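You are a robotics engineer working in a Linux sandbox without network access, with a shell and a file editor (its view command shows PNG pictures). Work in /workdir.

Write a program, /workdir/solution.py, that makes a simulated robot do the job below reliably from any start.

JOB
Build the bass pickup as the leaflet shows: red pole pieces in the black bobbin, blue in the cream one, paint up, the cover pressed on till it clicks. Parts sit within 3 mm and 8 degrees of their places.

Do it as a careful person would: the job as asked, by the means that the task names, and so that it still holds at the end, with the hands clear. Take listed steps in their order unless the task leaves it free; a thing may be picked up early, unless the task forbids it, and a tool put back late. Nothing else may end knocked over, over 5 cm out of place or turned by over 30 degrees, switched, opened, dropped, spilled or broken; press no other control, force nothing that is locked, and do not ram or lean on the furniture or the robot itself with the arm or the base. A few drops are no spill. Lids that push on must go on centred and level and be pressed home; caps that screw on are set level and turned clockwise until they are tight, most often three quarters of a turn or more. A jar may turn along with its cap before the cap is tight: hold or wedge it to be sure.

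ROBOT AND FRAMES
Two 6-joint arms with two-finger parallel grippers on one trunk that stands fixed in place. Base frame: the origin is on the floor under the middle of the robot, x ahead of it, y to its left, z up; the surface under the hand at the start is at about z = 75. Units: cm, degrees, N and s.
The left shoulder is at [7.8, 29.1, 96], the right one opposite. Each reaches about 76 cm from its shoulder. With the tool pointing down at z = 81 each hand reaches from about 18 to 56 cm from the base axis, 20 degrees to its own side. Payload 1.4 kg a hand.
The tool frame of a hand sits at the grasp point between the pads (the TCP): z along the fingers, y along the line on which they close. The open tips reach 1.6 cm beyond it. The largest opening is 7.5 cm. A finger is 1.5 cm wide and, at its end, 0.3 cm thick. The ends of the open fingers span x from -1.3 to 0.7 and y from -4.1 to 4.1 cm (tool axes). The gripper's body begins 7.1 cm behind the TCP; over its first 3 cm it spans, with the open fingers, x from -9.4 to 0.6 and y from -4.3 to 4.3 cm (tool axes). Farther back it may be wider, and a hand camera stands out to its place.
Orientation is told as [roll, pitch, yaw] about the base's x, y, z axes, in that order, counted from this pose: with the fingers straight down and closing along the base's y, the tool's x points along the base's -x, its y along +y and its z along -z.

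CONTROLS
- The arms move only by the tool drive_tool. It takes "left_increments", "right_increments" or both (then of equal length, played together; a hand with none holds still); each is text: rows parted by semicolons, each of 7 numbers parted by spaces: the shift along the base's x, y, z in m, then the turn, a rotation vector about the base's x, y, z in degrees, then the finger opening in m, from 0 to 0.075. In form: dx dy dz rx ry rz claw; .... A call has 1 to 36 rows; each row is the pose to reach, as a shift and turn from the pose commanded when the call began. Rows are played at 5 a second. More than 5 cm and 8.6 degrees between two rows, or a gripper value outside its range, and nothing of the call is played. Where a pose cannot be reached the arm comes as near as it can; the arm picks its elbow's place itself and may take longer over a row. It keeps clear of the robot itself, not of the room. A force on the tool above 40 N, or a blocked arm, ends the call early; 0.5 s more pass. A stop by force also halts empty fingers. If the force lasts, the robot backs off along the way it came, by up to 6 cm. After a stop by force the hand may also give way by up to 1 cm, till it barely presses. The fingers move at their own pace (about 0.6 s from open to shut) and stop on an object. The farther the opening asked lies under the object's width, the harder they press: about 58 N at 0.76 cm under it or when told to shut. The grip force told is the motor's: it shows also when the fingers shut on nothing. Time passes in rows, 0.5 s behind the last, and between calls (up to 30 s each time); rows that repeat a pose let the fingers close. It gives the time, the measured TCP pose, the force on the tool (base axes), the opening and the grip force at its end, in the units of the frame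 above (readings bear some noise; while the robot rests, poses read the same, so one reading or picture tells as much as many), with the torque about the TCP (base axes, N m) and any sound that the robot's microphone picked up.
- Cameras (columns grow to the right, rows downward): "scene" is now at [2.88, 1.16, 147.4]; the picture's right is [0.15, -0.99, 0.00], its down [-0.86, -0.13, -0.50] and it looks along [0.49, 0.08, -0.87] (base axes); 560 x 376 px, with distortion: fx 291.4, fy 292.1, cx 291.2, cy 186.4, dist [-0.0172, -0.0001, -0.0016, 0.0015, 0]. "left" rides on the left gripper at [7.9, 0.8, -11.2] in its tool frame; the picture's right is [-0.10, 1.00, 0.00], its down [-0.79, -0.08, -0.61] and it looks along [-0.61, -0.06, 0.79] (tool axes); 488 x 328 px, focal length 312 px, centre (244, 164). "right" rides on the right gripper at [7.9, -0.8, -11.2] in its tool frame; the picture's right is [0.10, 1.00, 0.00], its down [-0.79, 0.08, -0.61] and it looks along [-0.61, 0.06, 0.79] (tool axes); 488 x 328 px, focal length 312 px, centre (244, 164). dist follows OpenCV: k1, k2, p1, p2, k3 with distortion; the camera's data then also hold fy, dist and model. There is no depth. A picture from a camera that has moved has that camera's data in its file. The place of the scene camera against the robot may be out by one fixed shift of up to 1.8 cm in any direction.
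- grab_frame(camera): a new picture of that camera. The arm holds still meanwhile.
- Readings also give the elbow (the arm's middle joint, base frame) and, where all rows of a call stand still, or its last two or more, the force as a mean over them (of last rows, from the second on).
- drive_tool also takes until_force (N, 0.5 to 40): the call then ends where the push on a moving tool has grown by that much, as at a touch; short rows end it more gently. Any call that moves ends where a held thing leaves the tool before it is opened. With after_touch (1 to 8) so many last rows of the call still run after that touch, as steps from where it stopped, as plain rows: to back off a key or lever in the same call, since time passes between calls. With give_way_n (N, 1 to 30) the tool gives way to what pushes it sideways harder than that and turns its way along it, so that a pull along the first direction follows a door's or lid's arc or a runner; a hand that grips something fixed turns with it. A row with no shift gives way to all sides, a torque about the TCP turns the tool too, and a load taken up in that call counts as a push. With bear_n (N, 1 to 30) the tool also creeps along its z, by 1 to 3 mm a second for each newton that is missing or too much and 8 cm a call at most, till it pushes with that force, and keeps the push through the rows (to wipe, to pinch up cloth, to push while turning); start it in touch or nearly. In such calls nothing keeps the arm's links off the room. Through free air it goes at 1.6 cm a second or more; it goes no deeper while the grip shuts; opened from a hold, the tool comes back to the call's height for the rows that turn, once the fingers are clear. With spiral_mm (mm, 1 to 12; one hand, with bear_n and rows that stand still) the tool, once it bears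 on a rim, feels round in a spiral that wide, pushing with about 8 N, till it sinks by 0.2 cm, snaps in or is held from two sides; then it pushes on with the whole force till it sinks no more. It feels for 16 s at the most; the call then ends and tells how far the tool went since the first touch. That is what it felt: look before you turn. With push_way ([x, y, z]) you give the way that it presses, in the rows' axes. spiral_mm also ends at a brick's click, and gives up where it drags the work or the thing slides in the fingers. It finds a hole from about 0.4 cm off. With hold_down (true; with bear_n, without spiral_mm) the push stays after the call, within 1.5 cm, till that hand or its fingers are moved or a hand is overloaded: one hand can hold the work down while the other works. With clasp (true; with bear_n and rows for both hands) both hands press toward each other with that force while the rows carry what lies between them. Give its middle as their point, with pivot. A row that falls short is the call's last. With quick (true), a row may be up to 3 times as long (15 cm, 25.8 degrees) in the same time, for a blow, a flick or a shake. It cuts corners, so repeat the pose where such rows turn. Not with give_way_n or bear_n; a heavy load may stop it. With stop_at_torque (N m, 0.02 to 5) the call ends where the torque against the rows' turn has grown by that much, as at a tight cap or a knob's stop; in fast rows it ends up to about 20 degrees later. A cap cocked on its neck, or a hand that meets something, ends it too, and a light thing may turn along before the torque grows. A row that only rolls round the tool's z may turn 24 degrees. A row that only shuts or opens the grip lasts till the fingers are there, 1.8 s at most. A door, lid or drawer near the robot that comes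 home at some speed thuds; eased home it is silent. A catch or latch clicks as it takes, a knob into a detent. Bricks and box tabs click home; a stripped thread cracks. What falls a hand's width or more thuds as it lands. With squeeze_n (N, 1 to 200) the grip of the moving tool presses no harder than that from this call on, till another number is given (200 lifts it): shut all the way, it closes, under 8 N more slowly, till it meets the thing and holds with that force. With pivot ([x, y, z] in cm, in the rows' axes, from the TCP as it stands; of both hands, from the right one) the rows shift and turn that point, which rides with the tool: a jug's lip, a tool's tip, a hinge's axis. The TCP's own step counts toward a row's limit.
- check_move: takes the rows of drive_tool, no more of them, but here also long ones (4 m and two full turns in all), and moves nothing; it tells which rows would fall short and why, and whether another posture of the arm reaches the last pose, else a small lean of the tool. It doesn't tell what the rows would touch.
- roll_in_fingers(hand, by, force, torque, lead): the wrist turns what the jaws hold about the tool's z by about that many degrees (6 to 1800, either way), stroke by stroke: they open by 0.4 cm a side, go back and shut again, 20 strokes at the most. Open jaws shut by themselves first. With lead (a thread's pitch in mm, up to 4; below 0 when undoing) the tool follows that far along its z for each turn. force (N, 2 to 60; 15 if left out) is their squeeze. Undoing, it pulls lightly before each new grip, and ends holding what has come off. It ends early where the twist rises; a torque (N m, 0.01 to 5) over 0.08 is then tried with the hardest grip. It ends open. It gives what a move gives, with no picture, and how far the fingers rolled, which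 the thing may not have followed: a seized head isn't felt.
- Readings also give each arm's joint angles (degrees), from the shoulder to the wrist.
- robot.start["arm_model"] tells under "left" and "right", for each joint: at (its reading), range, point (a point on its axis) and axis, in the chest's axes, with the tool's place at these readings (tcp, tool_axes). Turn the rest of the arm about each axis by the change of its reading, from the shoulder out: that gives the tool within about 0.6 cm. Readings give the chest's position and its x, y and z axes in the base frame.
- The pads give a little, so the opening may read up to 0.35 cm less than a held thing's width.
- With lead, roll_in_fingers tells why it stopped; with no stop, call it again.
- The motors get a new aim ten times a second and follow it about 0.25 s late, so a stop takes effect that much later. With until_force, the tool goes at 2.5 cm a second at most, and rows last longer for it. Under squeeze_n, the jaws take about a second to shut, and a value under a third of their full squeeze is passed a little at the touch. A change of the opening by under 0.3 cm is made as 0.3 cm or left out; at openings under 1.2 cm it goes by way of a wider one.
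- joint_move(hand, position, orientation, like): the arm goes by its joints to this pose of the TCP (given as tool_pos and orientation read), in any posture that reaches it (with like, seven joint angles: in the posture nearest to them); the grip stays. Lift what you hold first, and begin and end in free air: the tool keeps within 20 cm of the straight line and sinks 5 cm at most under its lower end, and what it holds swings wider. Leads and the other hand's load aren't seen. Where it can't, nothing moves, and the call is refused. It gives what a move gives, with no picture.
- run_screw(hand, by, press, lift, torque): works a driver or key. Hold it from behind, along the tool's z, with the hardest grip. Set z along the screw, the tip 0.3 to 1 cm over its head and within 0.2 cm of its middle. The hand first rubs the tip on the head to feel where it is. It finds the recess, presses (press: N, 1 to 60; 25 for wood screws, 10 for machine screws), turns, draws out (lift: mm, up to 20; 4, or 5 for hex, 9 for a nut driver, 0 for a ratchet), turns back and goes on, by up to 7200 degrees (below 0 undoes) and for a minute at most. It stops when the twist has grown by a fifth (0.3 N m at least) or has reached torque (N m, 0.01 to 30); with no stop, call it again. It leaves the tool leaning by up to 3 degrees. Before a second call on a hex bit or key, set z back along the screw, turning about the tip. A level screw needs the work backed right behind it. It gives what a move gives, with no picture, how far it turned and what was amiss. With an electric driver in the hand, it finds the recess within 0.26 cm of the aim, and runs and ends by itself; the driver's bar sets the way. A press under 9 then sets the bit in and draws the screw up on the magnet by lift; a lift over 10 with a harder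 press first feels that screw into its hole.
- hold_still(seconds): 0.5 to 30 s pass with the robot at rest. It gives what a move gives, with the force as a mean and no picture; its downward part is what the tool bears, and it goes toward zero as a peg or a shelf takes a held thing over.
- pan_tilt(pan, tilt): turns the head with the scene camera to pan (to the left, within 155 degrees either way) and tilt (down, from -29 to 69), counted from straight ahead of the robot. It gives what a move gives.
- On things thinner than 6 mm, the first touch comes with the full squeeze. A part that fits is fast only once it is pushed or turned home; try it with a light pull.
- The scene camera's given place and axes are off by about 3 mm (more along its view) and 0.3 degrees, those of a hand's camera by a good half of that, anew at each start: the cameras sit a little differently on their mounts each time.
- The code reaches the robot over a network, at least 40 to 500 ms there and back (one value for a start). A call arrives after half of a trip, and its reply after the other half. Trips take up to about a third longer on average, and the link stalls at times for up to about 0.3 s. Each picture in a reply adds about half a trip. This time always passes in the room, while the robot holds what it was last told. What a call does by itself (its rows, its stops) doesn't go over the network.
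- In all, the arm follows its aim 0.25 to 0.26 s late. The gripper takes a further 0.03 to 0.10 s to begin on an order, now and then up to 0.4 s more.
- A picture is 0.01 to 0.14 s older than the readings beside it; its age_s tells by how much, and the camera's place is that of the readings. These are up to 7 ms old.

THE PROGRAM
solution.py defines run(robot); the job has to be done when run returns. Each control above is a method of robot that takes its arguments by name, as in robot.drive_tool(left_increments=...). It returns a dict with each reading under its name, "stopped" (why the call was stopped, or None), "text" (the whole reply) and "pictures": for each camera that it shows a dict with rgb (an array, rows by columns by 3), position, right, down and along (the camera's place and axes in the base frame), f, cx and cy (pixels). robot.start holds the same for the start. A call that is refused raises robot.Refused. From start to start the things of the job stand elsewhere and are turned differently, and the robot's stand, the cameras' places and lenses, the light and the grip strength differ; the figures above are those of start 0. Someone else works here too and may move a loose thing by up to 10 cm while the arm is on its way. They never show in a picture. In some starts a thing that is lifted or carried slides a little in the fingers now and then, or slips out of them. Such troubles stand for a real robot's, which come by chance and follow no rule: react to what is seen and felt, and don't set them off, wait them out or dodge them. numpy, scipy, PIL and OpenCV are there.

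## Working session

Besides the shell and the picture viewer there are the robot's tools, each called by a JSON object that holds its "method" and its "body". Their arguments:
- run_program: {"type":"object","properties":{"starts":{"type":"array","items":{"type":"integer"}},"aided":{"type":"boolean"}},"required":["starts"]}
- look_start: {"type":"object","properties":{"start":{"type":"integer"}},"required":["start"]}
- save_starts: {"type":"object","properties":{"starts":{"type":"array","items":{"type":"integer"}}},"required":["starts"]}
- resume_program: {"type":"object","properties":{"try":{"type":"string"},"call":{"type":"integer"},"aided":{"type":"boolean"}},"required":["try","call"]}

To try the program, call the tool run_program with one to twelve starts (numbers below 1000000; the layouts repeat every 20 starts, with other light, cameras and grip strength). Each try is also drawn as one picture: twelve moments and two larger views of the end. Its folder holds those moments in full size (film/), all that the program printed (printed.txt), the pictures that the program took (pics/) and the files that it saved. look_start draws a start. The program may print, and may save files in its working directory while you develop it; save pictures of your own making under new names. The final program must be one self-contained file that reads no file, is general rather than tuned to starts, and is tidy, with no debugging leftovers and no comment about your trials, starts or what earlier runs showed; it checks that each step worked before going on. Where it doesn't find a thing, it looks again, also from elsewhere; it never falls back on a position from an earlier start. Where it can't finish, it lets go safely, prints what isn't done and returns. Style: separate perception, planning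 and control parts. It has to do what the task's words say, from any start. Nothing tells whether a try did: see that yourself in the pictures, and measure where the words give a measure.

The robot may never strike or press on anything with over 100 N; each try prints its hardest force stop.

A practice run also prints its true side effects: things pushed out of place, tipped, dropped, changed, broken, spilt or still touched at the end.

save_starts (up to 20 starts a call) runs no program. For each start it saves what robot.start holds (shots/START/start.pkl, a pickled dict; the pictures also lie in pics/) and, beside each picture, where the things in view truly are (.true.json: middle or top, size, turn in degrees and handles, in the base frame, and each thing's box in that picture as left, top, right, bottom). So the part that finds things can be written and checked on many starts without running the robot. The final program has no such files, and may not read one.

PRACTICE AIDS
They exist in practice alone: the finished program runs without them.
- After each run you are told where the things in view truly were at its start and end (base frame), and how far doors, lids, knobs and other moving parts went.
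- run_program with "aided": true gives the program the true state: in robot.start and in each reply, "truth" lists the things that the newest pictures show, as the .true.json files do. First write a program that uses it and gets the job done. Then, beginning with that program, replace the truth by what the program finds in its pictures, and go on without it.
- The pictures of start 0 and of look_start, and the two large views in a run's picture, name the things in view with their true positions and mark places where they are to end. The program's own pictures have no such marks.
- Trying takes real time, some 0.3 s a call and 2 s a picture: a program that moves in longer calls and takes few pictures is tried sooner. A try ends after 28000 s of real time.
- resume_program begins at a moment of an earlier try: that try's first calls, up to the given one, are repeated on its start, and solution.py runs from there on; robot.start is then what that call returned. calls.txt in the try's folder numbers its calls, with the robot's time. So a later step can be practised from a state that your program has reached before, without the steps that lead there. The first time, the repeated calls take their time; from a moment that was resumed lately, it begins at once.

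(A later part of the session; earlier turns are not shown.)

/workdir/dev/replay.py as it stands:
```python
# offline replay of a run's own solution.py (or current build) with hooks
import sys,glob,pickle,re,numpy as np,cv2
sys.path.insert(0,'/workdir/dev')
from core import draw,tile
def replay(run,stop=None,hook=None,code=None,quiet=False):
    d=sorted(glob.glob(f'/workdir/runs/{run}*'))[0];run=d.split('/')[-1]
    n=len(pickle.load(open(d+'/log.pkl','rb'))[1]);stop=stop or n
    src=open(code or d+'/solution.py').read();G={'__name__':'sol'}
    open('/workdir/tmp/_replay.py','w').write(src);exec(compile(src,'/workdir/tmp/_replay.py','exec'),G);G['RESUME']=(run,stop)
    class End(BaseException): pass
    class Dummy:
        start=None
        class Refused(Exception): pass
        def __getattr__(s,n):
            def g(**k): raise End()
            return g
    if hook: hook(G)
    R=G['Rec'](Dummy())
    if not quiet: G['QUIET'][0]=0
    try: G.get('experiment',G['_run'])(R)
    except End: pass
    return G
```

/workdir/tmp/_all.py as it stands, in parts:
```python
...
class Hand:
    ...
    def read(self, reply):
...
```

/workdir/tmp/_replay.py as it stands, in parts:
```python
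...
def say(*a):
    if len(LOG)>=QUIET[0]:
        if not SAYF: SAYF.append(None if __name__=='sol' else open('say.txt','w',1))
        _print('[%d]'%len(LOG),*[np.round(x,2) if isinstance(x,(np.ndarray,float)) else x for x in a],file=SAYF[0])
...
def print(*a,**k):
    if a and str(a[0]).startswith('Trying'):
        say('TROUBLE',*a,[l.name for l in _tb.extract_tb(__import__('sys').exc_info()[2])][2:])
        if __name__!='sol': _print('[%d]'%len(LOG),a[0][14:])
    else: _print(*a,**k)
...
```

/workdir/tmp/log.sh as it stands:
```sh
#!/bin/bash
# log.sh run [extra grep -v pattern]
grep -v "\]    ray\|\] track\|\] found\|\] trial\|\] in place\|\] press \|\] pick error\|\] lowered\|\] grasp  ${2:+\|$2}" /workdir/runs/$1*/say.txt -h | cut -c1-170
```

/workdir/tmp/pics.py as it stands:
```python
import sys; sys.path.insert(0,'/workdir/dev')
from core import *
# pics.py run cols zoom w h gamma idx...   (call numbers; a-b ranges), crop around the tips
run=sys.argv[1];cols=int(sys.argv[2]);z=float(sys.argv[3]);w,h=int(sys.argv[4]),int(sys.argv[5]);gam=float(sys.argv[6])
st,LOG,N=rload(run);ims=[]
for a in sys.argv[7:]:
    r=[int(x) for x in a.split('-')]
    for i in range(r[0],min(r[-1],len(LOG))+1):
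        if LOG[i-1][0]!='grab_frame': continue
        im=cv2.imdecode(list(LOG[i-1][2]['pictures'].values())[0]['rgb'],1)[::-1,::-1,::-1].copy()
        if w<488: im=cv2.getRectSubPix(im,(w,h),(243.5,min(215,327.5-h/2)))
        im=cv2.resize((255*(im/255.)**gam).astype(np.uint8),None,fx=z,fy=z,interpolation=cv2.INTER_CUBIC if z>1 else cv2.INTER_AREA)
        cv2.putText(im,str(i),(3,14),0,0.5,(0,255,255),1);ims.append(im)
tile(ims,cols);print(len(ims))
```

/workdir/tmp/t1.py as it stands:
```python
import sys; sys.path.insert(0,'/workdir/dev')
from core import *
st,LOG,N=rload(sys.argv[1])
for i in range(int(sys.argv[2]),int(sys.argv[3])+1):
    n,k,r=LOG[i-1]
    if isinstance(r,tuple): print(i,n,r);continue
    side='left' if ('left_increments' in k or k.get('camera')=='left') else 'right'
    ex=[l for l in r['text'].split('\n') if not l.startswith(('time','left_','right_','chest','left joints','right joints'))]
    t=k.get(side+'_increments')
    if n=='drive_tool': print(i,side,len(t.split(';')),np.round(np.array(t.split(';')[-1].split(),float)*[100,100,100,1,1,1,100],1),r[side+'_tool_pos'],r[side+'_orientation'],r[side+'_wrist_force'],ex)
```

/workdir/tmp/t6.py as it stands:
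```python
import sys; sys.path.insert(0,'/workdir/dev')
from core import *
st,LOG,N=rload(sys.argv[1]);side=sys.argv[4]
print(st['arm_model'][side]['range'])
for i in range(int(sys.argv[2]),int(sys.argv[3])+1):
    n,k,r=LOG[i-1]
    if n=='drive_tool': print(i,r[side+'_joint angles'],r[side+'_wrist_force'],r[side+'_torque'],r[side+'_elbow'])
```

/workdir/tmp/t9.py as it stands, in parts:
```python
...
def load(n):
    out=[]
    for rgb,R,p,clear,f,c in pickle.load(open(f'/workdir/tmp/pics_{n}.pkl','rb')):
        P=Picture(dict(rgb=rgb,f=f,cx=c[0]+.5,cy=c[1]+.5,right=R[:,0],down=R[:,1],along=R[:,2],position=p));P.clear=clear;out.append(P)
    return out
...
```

```bash
cd /workdir && cp -r src bak/src_c7a; for r in 028_start16 028_start36; do echo == $r; awk -F'[][]' '$2>=41 && $2<=75' runs/$r/say.txt | grep -v found | cut -c1-150; done; echo; tmp/log.sh 028_start36 'PECK' | sed -n '8,70p'
```

```text
== 028_start16
[41] PLAN black bobbin [ 6.28 16.55  0.6 ] left 36.11 yaw -90 pitch -30 roll 0 4.6
[45] LOOK 179 200 [-8.3  2.8 -1.9  0.1  0.1 -0.2]
[45] track [ 0.  -0.5 -0.3 -0.1  0.  -0.4] 208 234 0
[47] LOOK 169 196 [ 0.  -0.7 13.8 -0.6 -3.7  0.2]
[47] track [-1.  -0.5 -1.7 -0.1 -0.  -0.1] 210 234 0
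[47] pick error [ 7.18 -0.59 13.19] lag -1.57 thrust -2.6
[47] TROUBLE Trying again: the left hand can't reach there. ['fetch', 'pick', 'descend', 'commands_for']
[50] LOOK 22 80 [-5.   6.7 -3.   0.7  0.7  0.6]
[54] LOOK 93 97 [-4.  -1.3 -3.2  0.3  0.1 -0.1]
[54] inspected black bobbin [ 5.29 16.04  0.6 ] [-0.88 -0.47  0.17] 0 [ 0.01 -0.    1.  ] 0.54
[54] PLAN black bobbin [ 5.29 16.04  0.6 ] left 40.35 yaw 94 pitch 24 roll 0 4.6
[57] track [-0.2 -0.2  0.1  0.   0.   0. ] 157 161 0
[59] track [-0.2 -0.4  0.3  0.  -0.   0. ] 154 157 0
[59] pick error [ 1.4  -0.47  0.13] lag 2.25 thrust 0.1
[61] grasp SLID [ 0.7  0.5 -1.5 -0.3 -0.5  0.3] 126 130 0 64 80 [ 0.7  0.5 -1.5 -0.3 -0.5  0.3] 2.28
[66] grasp SLID [ 0.7 -0.2 -2.3  2.5  3.4  1.1] 103 127 0 44 58 [ 0.7 -0.2 -2.3  2.5  3.4  1.1] 2.28
[66] trial [-1.1  3.3  9.8 -2.  -2.4  0.6] lag 1.42
[68] trial [ 0.1 -1.   3.3 -0.6 -0.1  0.1] lag 1.2
[71] trial [-1.6  4.6  5.4  1.3  0.5  0.7] lag -0.09
[73] trial [-0.8 -2.7  4.6 -0.2 -0.1 -0.5] lag 1.31
[75] PECK [ 0.74 -0.33 11.74] sunk 3.72 lag 0.48 [-0.7 -0.1  0.1] aim [0. 0.]
== 028_start36
[43] PLAN black bobbin [ 6.27 16.55  0.6 ] left 34.43 yaw -90 pitch -30 roll 0 4.6
[47] LOOK 187 204 [-6.5  1.1 -1.7 -0.1 -0.2 -0.2]
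[47] track [ 0.  -0.7 -0.5 -0.1  0.  -0.2] 209 234 0
[49] LOOK 176 196 [-11.7   1.7  -0.8  -0.1  -0.2   0.1]
[49] track [ 0.  -0.6 -0.2 -0.1 -0.  -0.2] 187 218 0
[49] pick error [-10.9    1.18  -1.54] lag 2.09 thrust 0.6
[49] TROUBLE Trying again: the left hand can't reach there. ['fetch', 'pick', 'descend', 'commands_for']
[52] LOOK 16 81 [ 3.9  1.9  2.9 -0.1 -0.8  0.5]
[56] inspected black bobbin [ 5.34 16.29  0.6 ] [-0.93 -0.2   0.02] 0 [0. 0. 1.] 0.53
[56] PLAN black bobbin [ 5.34 16.29  0.6 ] left 43.65 yaw -91 pitch -30 roll 0 4.6
[59] track [-0.1 -0.3 -0.3 -0.1  0.  -0.1] 211 234 0
[61] track [-0.1 -0.1 -0.1  0.   0.  -0.1] 206 234 0
[61] pick error [-0.41  0.68  0.17] lag 2.54 thrust 0.5
[63] grasp  [ 0.5 -0.1  0.3  0.1  0.5  0.1] 160 185 0 93 100 [ 1.2  0.  -0.7  1.3  0.8  0. ] 2.26
[68] trial [-2.7  4.1  7.7  0.9  0.1  0.3] lag 0.87
[70] trial [-0.3 -0.5  3.9  0.1  0.3  0. ] lag 2.01
[72] PECK [ 0.01 -0.26 16.33] sunk -0.54 lag 4.76 [-0.2  0.1  0.1] aim [0. 0.]
[72]    ray [ 0.01 -0.26]
[74] PECK [ 1.03 -0.71 16.17] sunk -0.57 lag 4.33 [-0.5  0.2 -0. ] aim [-0.06  0.22]
[74]    ray [ 1.03 -0.71]

[49] LOOK 176 196 [-11.7   1.7  -0.8  -0.1  -0.2   0.1]
[49] TROUBLE Trying again: the left hand can't reach there. ['fetch', 'pick', 'descend', 'commands_for']
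[52] LOOK 16 81 [ 3.9  1.9  2.9 -0.1 -0.8  0.5]
[56] inspected black bobbin [ 5.34 16.29  0.6 ] [-0.93 -0.2   0.02] 0 [0. 0. 1.] 0.53
[56] PLAN black bobbin [ 5.34 16.29  0.6 ] left 43.65 yaw -91 pitch -30 roll 0 4.6
[80] grasp SLID [-0.   0.1 -0.3 -0.   4.3 -0.3] 161 180 0 0 98 [-0.   0.1 -0.3 -0.   4.3 -0.3] 2.26
[81] set down [-7.  -0.   1.2] 0 pitch -37.57
[86] down -0.07 0 0.18
[94] inspected black bobbin [-7.06  0.26  0.65] [0.09 0.26 0.09] 0 [-0.  0.  1.] 0.79
[94] PLAN black bobbin [-7.06  0.26  0.65] right 21.74 yaw 71 pitch -30 roll 0 4.6
[138] set down [-7.   0.   1.2] 0 pitch -32.22
[143] down -0.02 0 0.21
[152] inspected black bobbin [-6.96 -0.25  0.6 ] [-0.02 -0.24 -0.  ] 0 [-0.  0.  1.] 0.8
[152] PLAN black bobbin [-6.96 -0.25  0.6 ] right 21.34 yaw 88 pitch -30 roll 0 4.6
[156] TROUBLE Trying again: the black bobbin isn't where it was. ['fetch', 'pick']
[195] PLAN black bobbin [-6.16 -3.15  0.6 ] right 22.47 yaw 88 pitch -30 roll 0 4.6
[216] PLAN cream bobbin [ 3.53 25.67  0.6 ] left 15.17 yaw -24 pitch -30 roll 0 4.6
[238] PLAN red pole [-5.29 25.87  1.05] left 8.56 yaw -1 pitch -28 roll 0 2.3
[260] grasp SLID [ 3.3 -0.1  0.9 -0.   2.6  0. ] 34 41 0.58 27 36 [ 3.3 -0.1  0.9 -0.   2.6  0. ] 0.82
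[262] grasp SLID [-2.7 -0.1 -2.   0.1  1.3 -0.3] 35 35 0.58 16 40 [-2.7 -0.1 -2.   0.1  1.3 -0.3] 0.82
[265] PLAN red pole [-2.09 31.1   0.05] left 9.27 yaw 6 pitch -28 roll 0 2.3
[279] LOOK 384 501 [ 1.2 -1.1 -4.  -0.6 -0.3 -0.7]
[281] LOOK 368 509 [-0.8  2.1  4.2  0.4  0.2  0.7]
[290] PLAN red pole [-8.71 18.03  1.05] left 10.35 yaw -13 pitch -28 roll 0 2.3
[308] grasp SLID [-4.1  0.1  4.2 -0.   8.6  0.1] 24 28 0.43 15 25 [-4.1  0.1  4.2 -0.   8.6  0.1] 0.82
[311] PLAN red pole [-6.58  6.93  1.05] left 12.48 yaw -27 pitch -20 roll 0 2.3
[332] PLAN blue pole [  8.47 -23.62   1.05] right 10.01 yaw 11 pitch -28 roll 0 2.3
[336] LOOK 11 21 [-3.1 -0.  -2.7 -0.2  0.9  0.2]
[338] LOOK 21 28 [-2.3  2.7 -1.9  0.4  0.6  0.3]
[342] LOOK 6 29 [-0.3 -3.6 -0.6 -0.2  0.2 -0.5]
[344] LOOK 11 20 [ 0.1 -3.4 -0.1 -0.3  0.  -0.4]
[346] LOOK 8 24 [ 0.  -3.5 -0.3 -0.2  0.1 -0.5]
[348] LOOK 9 27 [-0.5 -3.7 -0.8 -0.1  0.3 -0.6]
[350] LOOK 12 23 [-1.  -3.5 -1.1 -0.3  0.4 -0.5]
[362] PLAN blue pole [ -4.28 -24.53   1.05] right 10.14 yaw 13 pitch -20 roll 0 2.3
[380] grasp SLID [ -0.8   0.4   2.6  -0.2 -18.4   0.2] 23 25 0.77 26 34 [ -0.8   0.4   2.6  -0.2 -18.4   0.2] 0.82
[383] PLAN blue pole [-11.81  -9.98   0.05] right 12.8 yaw 37 pitch -20 roll 0 2.3
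[404] PLAN blue pole [ 11.23 -17.2    0.05] right 14.89 yaw 2 pitch -28 roll 0 2.3
[425] grasp SLID [-1.5  0.2  3.3 -0.1 -3.2  0.2] 32 34 0.56 26 36 [-1.5  0.2  3.3 -0.1 -3.2  0.2] 0.8
[444] PLAN black cover [  4.03 -16.52   1.05] right 14.96 yaw 90 pitch -30 roll 0 7.2
[468] LOOK 124 124 [ 1.7  3.7  0.4  0.1 -0.   0.4]
```

```bash
cd /workdir && python3 tmp/errs.py 028_start36 62 2>&1 | grep -v '^\['; python3 - <<'E'
import pickle,numpy as np
np.set_printoptions(suppress=True,linewidth=170,precision=1)
D=pickle.load(open('/workdir/tmp/errs_028_start36.pkl','rb'))
for n,s,q,e,r,m,sh,l in D:
    if s=='left': print(n,s[0],np.degrees(q).round(0),e[:3]*10,np.degrees(e[3:]),m,sh)
E
python3 tmp/t6.py 028_start36 44 60 left;python3 tmp/t1.py 028_start36 44 60; python3 tmp/pics.py 028_start36 3 1 488 328 0.8 47-61
```

```text
028_start36 est [50.38  0.66 75.92] -3.63 true [49.18  2.97 75.98] -0.02 [0.05 0.05 0.1  0.05 0.08 0.09 0.47 0.09]
7 l [21. 37. 76. 75. 89. 20.] [ -2.5 -11.2  -2. ] [-2.  -6.1  1.4] 354 399
9 l [-1. 26. 83. 77. 90. -1.] [-1.4 -2.7 -1.7] [ 0.3 -6.7  1.7] 297 303
11 l [-1. 37. 67. 77. 89. -1.] [-2.1 -2.1  0.9] [ 0.1 -6.4  1.4] 183 197
13 l [ 2. 35. 75. 58. 90. -0.] [-2.7 -3.1  6.4] [-0.3 -6.1  1.5] 34 34
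15 l [18. 41. 64. 61. 91.  1.] [-2.3 -9.1  7.6] [-2.1 -5.7  1.2] 164 178
17 l [22. 31. 78. 63. 91.  5.] [ -1.2 -10.1   3.8] [-2.4 -5.7  1.3] 290 326
19 l [ 24.  52.  52.  74.  76. -61.] [-1.9 -8.9  3.9] [-2.2 -5.6  1.6] 322 336
21 l [  9.  34.  80.  65.  80. -53.] [-0.7 -4.2  3.3] [-0.9 -6.2  1.4] 272 312
23 l [ 4. 49. 62. 76. 90. 67.] [-1.6 -3.9  0.8] [-0.4 -6.   1.2] 77 93
47 l [  6.  69.  40.  74.  61. -84.] [-7.2 -1.1  2.7] [-0.6 -5.8  1.2] 187 204
49 l [  6.  75.  31.  77.  60. -85.] [-18.5   0.6   1.9] [-0.7 -5.9  1.2] 176 196
52 l [ 21.  64.  43.  74. 104. -94.] [ 1.2 -5.3  7.5] [-2.3 -6.6  1.8] 16 81
54 l [12. 57. 49. 66. 91. -1.] [-4.2 -4.5  4. ] [-1.2 -5.8  1.1] 106 115
56 l [-1. 68. 41. 76. 75. 91.] [-4.3  0.2  5.8] [-0.  -6.3  1. ] 90 92
59 l [  6.  67.  44.  72.  61. -84.] [-5.2 -1.9  2.8] [-0.7 -5.8  1.1] 205 234
61 l [  6.  69.  44.  71.  60. -85.] [-5.4 -0.3  3.4] [-0.7 -5.8  1.3] 183 210
[[-148.0, 173.0], [-88.0, 118.0], [0.0, 0.0], [2.0, 175.0], [-88.0, 88.0], [2.0, 178.0], [-118.0, 118.0]]
44 [-30.8, -6.2, 0.0, 107.5, 85.2, 89.7, -31.0] [0.0, -0.6, 0.6] [0.02, -0.03, 0.06] [5.31, 29.58, 122.19]
45 [5.7, 68.9, 0.0, 39.1, 75.9, 60.6, -84.2] [12.6, -0.6, -0.5] [0.13, 0.04, 0.07] [32.51, 27.31, 105.49]
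46 [5.8, 69.3, 0.0, 39.6, 74.1, 60.7, -84.1] [-0.1, 0.0, 2.1] [0.08, 0.08, 0.06] [32.6, 27.3, 105.31]
48 [6.0, 75.7, 0.0, 29.8, 77.6, 59.9, -84.8] [-1.6, -0.9, 2.7] [0.05, 0.04, 0.09] [33.42, 27.11, 102.5]
50 [6.0, 76.7, 0.0, 24.7, 82.2, 59.9, -84.9] [8.5, -1.0, -1.6] [0.09, -0.01, 0.05] [33.49, 27.12, 102.09]
51 [21.1, 64.8, 0.0, 42.3, 74.3, 103.6, -94.1] [-3.3, 4.2, 9.7] [-0.17, -0.35, 0.19] [30.22, 20.71, 107.3]
53 [11.7, 56.8, 0.0, 48.6, 66.1, 90.6, -1.3] [-13.0, 1.9, -1.0] [0.06, -0.04, -0.07] [29.63, 25.11, 110.48]
55 [-1.3, 67.9, 0.0, 41.1, 75.6, 74.4, 90.7] [-1.7, 0.5, 2.6] [0.08, -0.04, -0.08] [32.41, 30.6, 105.91]
57 [6.4, 66.3, 0.0, 42.9, 74.3, 60.8, -84.1] [0.4, 0.4, 1.8] [0.11, 0.1, 0.08] [32.02, 27.11, 106.59]
58 [6.4, 67.2, 0.0, 43.7, 72.5, 61.0, -84.3] [-1.6, -0.8, 2.4] [0.11, 0.13, 0.06] [32.2, 27.1, 106.21]
60 [6.4, 69.0, 0.0, 43.0, 71.1, 60.1, -85.1] [-0.1, 0.1, 2.9] [0.11, 0.12, 0.02] [32.5, 27.01, 105.49]
44 right 15 [-23.6 -27.2   8.6  -5.8   2.8  68.    7.5] [23.65, -41.93, 99.59] [-3.0, -2.2, 4.6] [-1.1, 1.1, -2.5] []
45 left 18 [ 35.5 -20.5 -20.  -29.3 -25.3 -84.9   4.6] [55.05, 20.71, 79.7] [-7.6, -28.7, -86.9] [12.6, -0.6, -0.5] []
46 left 11 [-0.   0.  -1.2 -0.  -0.   0.   4.6] [55.43, 20.61, 79.13] [-6.6, -28.7, -87.5] [-0.1, 0.0, 2.1] []
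48 left 11 [ 0.9 -0.5 -1.2 -0.6 -0.  -0.5  4.6] [56.34, 20.16, 77.85] [-6.6, -29.6, -88.2] [-1.6, -0.9, 2.7] []
50 left 3 [-0.   0.   2.   0.   0.   0.   4.6] [56.22, 20.17, 79.17] [-7.1, -29.6, -88.0] [8.5, -1.0, -1.6] []
51 left 12 [ -1.8  -1.7   1.9  36.8  -8.9 -28.4   7.5] [56.38, 19.37, 83.25] [-2.4, 13.5, -115.7] [-3.3, 4.2, 9.7] []
53 left 22 [ -1.1   2.    3.7 -13.  -14.1 105.    7.5] [53.55, 20.41, 85.36] [0.8, -8.5, -13.0] [-13.0, 1.9, -1.0] []
55 left 21 [  2.3   2.1  -4.  -12.8  25.2 104.5   7.5] [56.07, 22.46, 81.51] [4.9, 15.5, 93.3] [-1.7, 0.5, 2.6] []
57 left 33 [ -1.1  -2.2  -1.2  15.9  67.8 161.3   4.6] [54.59, 20.24, 80.25] [-7.2, -28.6, -87.7] [0.4, 0.4, 1.8] []
58 left 11 [-0.   0.  -1.2 -0.  -0.   0.   4.6] [54.72, 20.32, 79.08] [-7.0, -28.4, -88.1] [-1.6, -0.8, 2.4] []
60 left 11 [ 0.5 -0.3 -1.2 -1.  -0.4 -0.4  4.6] [55.15, 19.95, 77.91] [-6.3, -29.4, -89.0] [-0.1, 0.1, 2.9] []
7
```

View /workdir/tmp/a.png

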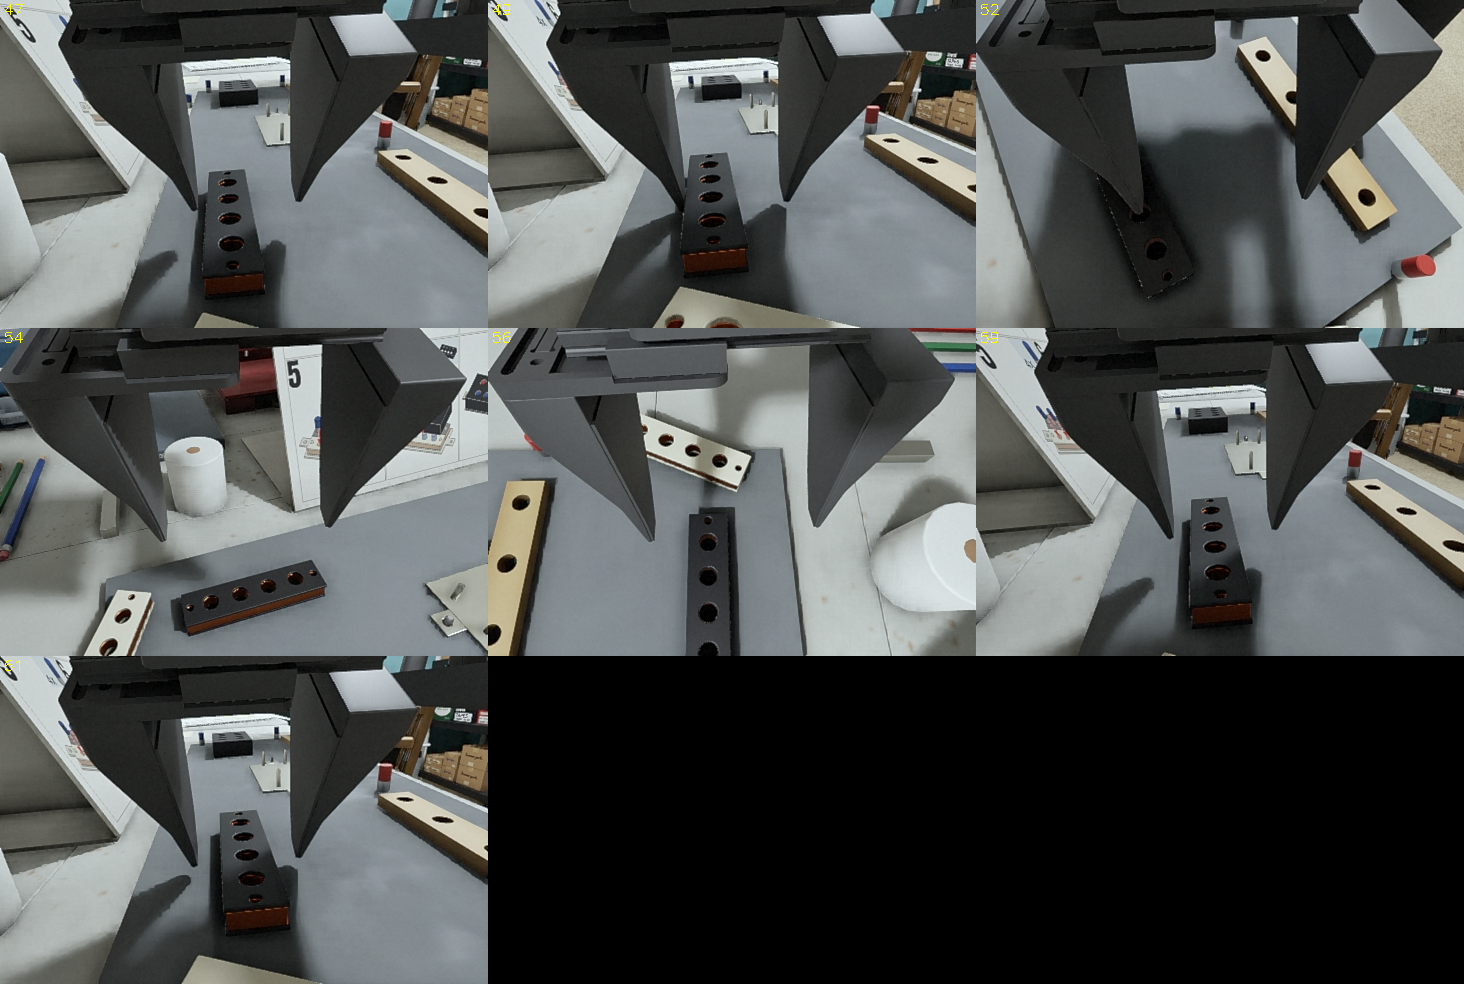

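```bash
cd /workdir && awk -F'[][]' '$2>=63 && $2<=215' runs/028_start36/say.txt | grep -v "found\|track\| ray" | cut -c1-150;  python3 tmp/pics.py 028_start36 4 1.8 200 200 0.7 70-78 108-122
```

```text
[63] grasp  [ 0.5 -0.1  0.3  0.1  0.5  0.1] 160 185 0 93 100 [ 1.2  0.  -0.7  1.3  0.8  0. ] 2.26
[68] trial [-2.7  4.1  7.7  0.9  0.1  0.3] lag 0.87
[70] trial [-0.3 -0.5  3.9  0.1  0.3  0. ] lag 2.01
[72] PECK [ 0.01 -0.26 16.33] sunk -0.54 lag 4.76 [-0.2  0.1  0.1] aim [0. 0.]
[74] PECK [ 1.03 -0.71 16.17] sunk -0.57 lag 4.33 [-0.5  0.2 -0. ] aim [-0.06  0.22]
[76] PECK [ 0.67 -0.57 16.12] sunk -0.55 lag 4.18 [-0.5 -0.1  0.1] aim [-0.26  0.37]
[78] PECK [-1.44 -0.07 16.03] sunk -0.41 lag 4.17 [-0.4 -0.2 -0.3] aim [-0.51  0.57]
[80] grasp SLID [-0.   0.1 -0.3 -0.   4.3 -0.3] 161 180 0 0 98 [-0.   0.1 -0.3 -0.   4.3 -0.3] 2.26
[80] PECK [ 0.18  4.12 13.7 ] sunk -0.86 lag 2.09 [ 3.9 -0.1  0.3] aim [-0.1   0.94]
[81] set down [-7.  -0.   1.2] 0 pitch -37.57
[86] down -0.07 0 0.18
[94] inspected black bobbin [-7.06  0.26  0.65] [0.09 0.26 0.09] 0 [-0.  0.  1.] 0.79
[94] PLAN black bobbin [-7.06  0.26  0.65] right 21.74 yaw 71 pitch -30 roll 0 4.6
[100] pick error [-1.94 -0.97  1.3 ] lag 1.9 thrust 0.1
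[102] pick error [-0.4   0.57  0.12] lag 1.72 thrust 0.7
[104] grasp  [-1.4  0.  -0.3  0.   0.  -0. ] 163 185 0 95 101 [-0.9 -0.  -1.1  0.9 -0.1 -0.4] 2.26
[109] trial [ 2.3 -3.9 10.6 -1.2  0.3 -0.9] lag 1.33
[111] trial [-3.8  0.3  0.8  0.3  0.5 -0.1] lag -0.2
[113] PECK [ 1.83  1.47 16.73] sunk -1.26 lag 4.91 [ 0.5 -0.6 -0.1] aim [0. 0.]
[115] PECK [ 2.94  0.55 16.7 ] sunk -1.23 lag 5.1 [ 0.5 -0.8  0. ] aim [-0.08 -0.01]
[117] PECK [ 0.    1.07 13.58] sunk 2.14 lag 2.58 [ 0.2 -0.5 -0. ] aim [-0.08 -0.01]
[119] PECK [-0.04 -0.   13.38] sunk 2.12 lag 2.21 [ 0.4 -0.8  0.1] aim [-0.09 -0.21]
[121] PECK [-0.39 -1.8  16.68] sunk -1.21 lag 4.99 [ 0.5 -0.5 -0.2] aim [-0.19 -0.4 ]
[123] PECK [ 0.4   1.11 15.41] sunk 0.17 lag 4.1 [ 0.4 -0.6  0.2] aim [-0.21 -0.09]
[125] PECK [-0.98 -1.54 16.62] sunk -1.04 lag 4.83 [ 0.4 -0.5 -0.1] aim [-0.39 -0.25]
[127] PECK [-0.03  1.28 13.59] sunk 1.73 lag 2.32 [ 0.7 -0.8  0.2] aim [-0.21 -0.09]
[129] PECK [ 0.6  -0.63 16.63] sunk -1.04 lag 4.94 [ 0.4 -0.4 -0.3] aim [ 0.35 -0.51]
[131] PECK [-1.92 -1.31 16.59] sunk -0.98 lag 4.81 [ 0.3 -0.8  0.1] aim [-1.5   0.21]
[133] PECK [-1.19  0.24 16.57] sunk -1.1 lag 4.5 [ 0.5 -0.4 -0.1] aim [-1.24  0.78]
[135] PECK [ 0.61  1.09 15.42] sunk 0.27 lag 3.94 [ 0.3 -0.5  0.1] aim [ 1.5  -1.14]
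[137] PECK [ 2.65 -2.32 16.47] sunk -1.06 lag 4.4 [ 0.7 -0.1 -0.2] aim [ 1.56 -1.16]
[138] set down [-7.   0.   1.2] 0 pitch -32.22
[143] down -0.02 0 0.21
[152] inspected black bobbin [-6.96 -0.25  0.6 ] [-0.02 -0.24 -0.  ] 0 [-0.  0.  1.] 0.8
[152] PLAN black bobbin [-6.96 -0.25  0.6 ] right 21.34 yaw 88 pitch -30 roll 0 4.6
[156] TROUBLE Trying again: the black bobbin isn't where it was. ['fetch', 'pick']
[195] PLAN black bobbin [-6.16 -3.15  0.6 ] right 22.47 yaw 88 pitch -30 roll 0 4.6
[200] pick error [ 0.04 -0.34  0.36] lag 0.8 thrust -1.0
[202] grasp  [-1.8 -0.1 -0.4  0.1 -0.1  0.4] 142 177 0 74 86 [-1.5 -0.2 -0.9  0.6 -0.1  0.4] 2.26
[207] trial [ 1.2 -2.8 11.7 -0.9  0.  -0.5] lag 2.82
[209] trial [-0.6 -0.3  1.  -0.2 -0.1 -0.2] lag 1.27
[211] PECK [-0.42  0.78  9.3 ] sunk 6.6 lag -1.08 [ 0.   0.4 -0.1] aim [0. 0.]
[213] lowered 0.1 [-0.   1.   3.7  0.3  0.2 -0.1] 2.59 []
12
```

View /workdir/tmp/a.png

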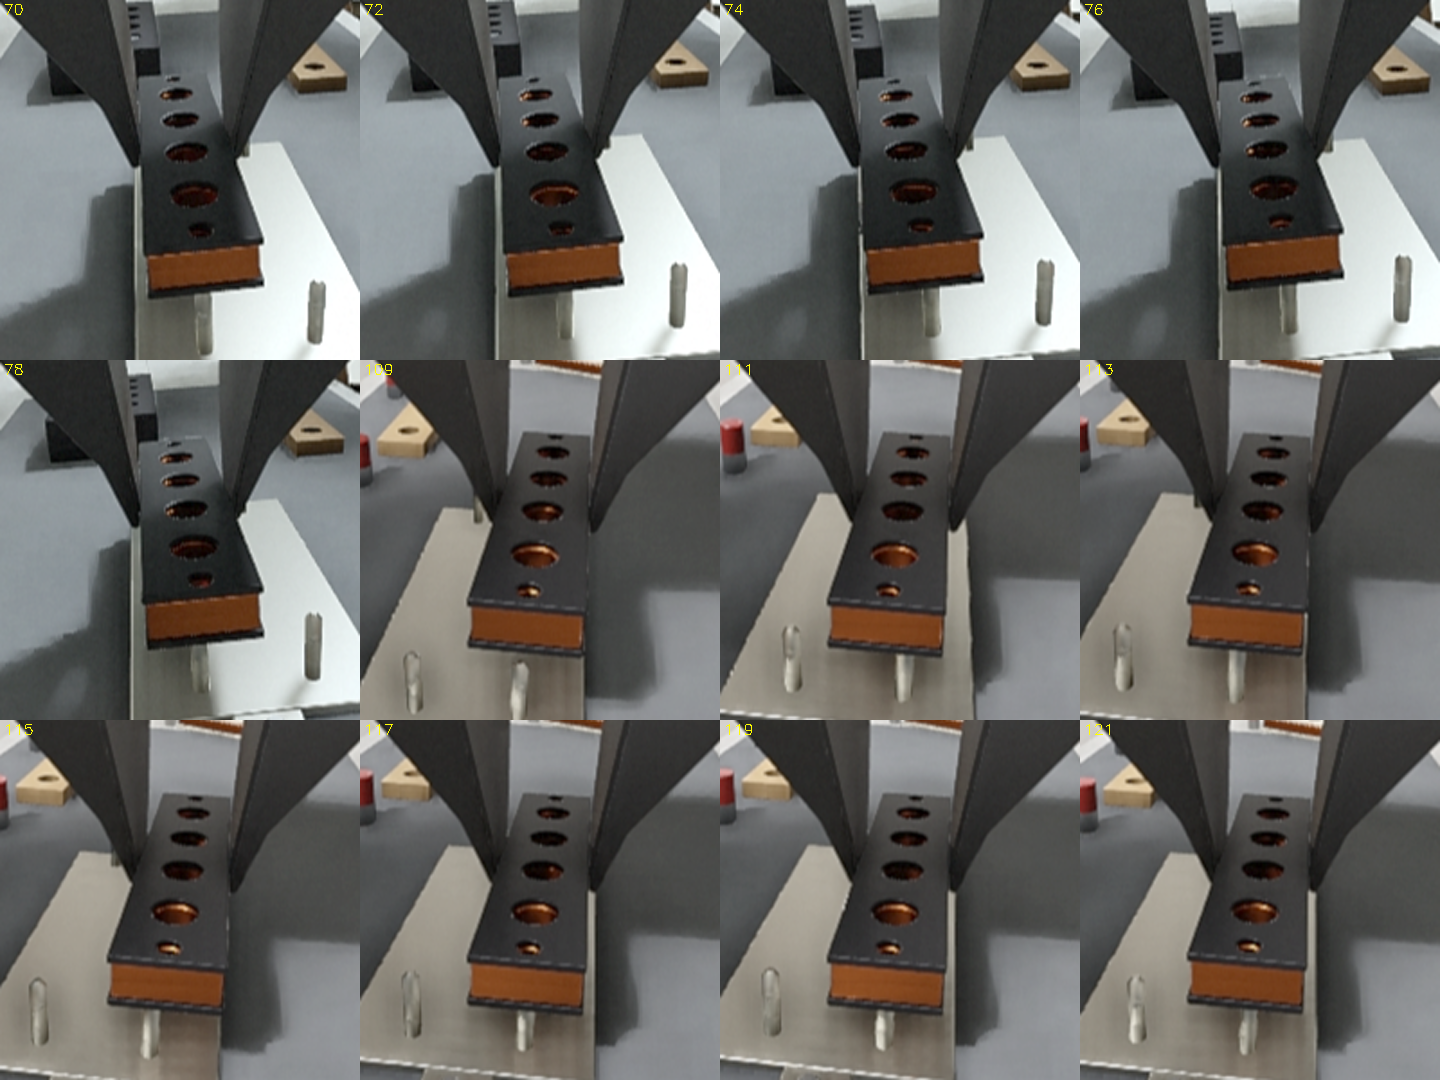

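```bash
cd /workdir && cat > tmp/pk.py <<'E'
import sys,glob,re,numpy as np,collections
S=collections.defaultdict(list);N=collections.defaultdict(list)
for d in sorted(sum([glob.glob(f'/workdir/runs/{r}_*') for r in sys.argv[1:]],[])):
    L=open(d+'/say.txt').read().split('\n');kind=None;n=0
    for i,l in enumerate(L):
        m=re.search(r'PLAN \w+ (\w+)',l)
        if m: kind=m[1];n=0
        m=re.search(r'\[(\d+)\] PECK \[(.*?)\] sunk (\S+) lag (\S+)',l)
        if m:
            n+=1;nx=[x for x in L[i+1:i+5] if 'grasp' not in x and 'LOOK' not in x and 'probe' not in x][0];ok='lowered' in nx
            S[kind].append((float(m[3]),float(m[4]),ok,d.split('/')[-1][:3]+'/'+d.split('start')[1]+':'+m[1],np.array(m[2].split(),float)))
            if ok: N[kind].append(n)
for k,v in S.items():
    print(k,len(v),'pecks to success',np.bincount(N[k]))
    print(' sunk hist',np.histogram([x[0] for x in v],[-9,-1,0,.5,1,1.5,2,2.5,3,4,99])[0])
    print(' unclear',[(x[3],x[0],x[1]) for x in v if not x[2] and x[0]>1])
    e=np.array([x[4][:2] for x in v if x[2]]);print(' success at',e.mean(0).round(2),e.std(0).round(2))
E
python3 tmp/pk.py 025 026 027 028
```

```text
bobbin 78 pecks to success [ 0 37 10  1]
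 sunk hist [11  8  3  3  2  1  2  1  4 43]
 unclear [('025/2:89', 1.32, 3.52), ('028/36:117', 2.14, 2.58), ('028/36:119', 2.12, 2.21), ('028/36:127', 1.73, 2.32)]
 success at [-0.07 -0.22] [0.32 0.92]
pole 247 pecks to success [  0 158  25   6   1]
 sunk hist [  6  18   8   5   9   5   4   1   1 190]
 unclear [('025/0:239', 2.41, 3.48), ('025/0:243', 1.41, 4.55), ('025/0:255', 2.49, 2.49), ('025/18:109', 1.16, 4.3), ('025/18:160', 1.91, 4.58), ('025/18:206', 2.54, 3.05), ('026/20:209', 1.05, 4.68), ('026/20:261', 1.25, 5.01), ('027/16:162', 1.03, 4.62), ('027/17:194', 1.75, 4.21), ('027/32:286', 2.44, 3.67), ('027/4:101', 1.43, 4.89), ('027/55:99', 1.63, 4.19), ('027/7:169', 1.37, 4.25), ('028/16:186', 1.55, 3.85), ('028/36:256', 1.29, 4.6), ('028/36:283', 1.54, 4.25), ('028/36:420', 3.58, 3.03), ('028/6:311', 2.18, 3.59)]
 success at [ 0.13 -0.1 ] [0.62 0.74]
cover 62 pecks to success [0 9 6 1 1 2 2 1]
 sunk hist [33  3  0  2  0  2  0  0  2 20]
 unclear [('025/9:390', 1.58, 0.7), ('027/19:348', 1.86, 0.9)]
 success at [ 0.01 -0.26] [0.41 0.62]
```

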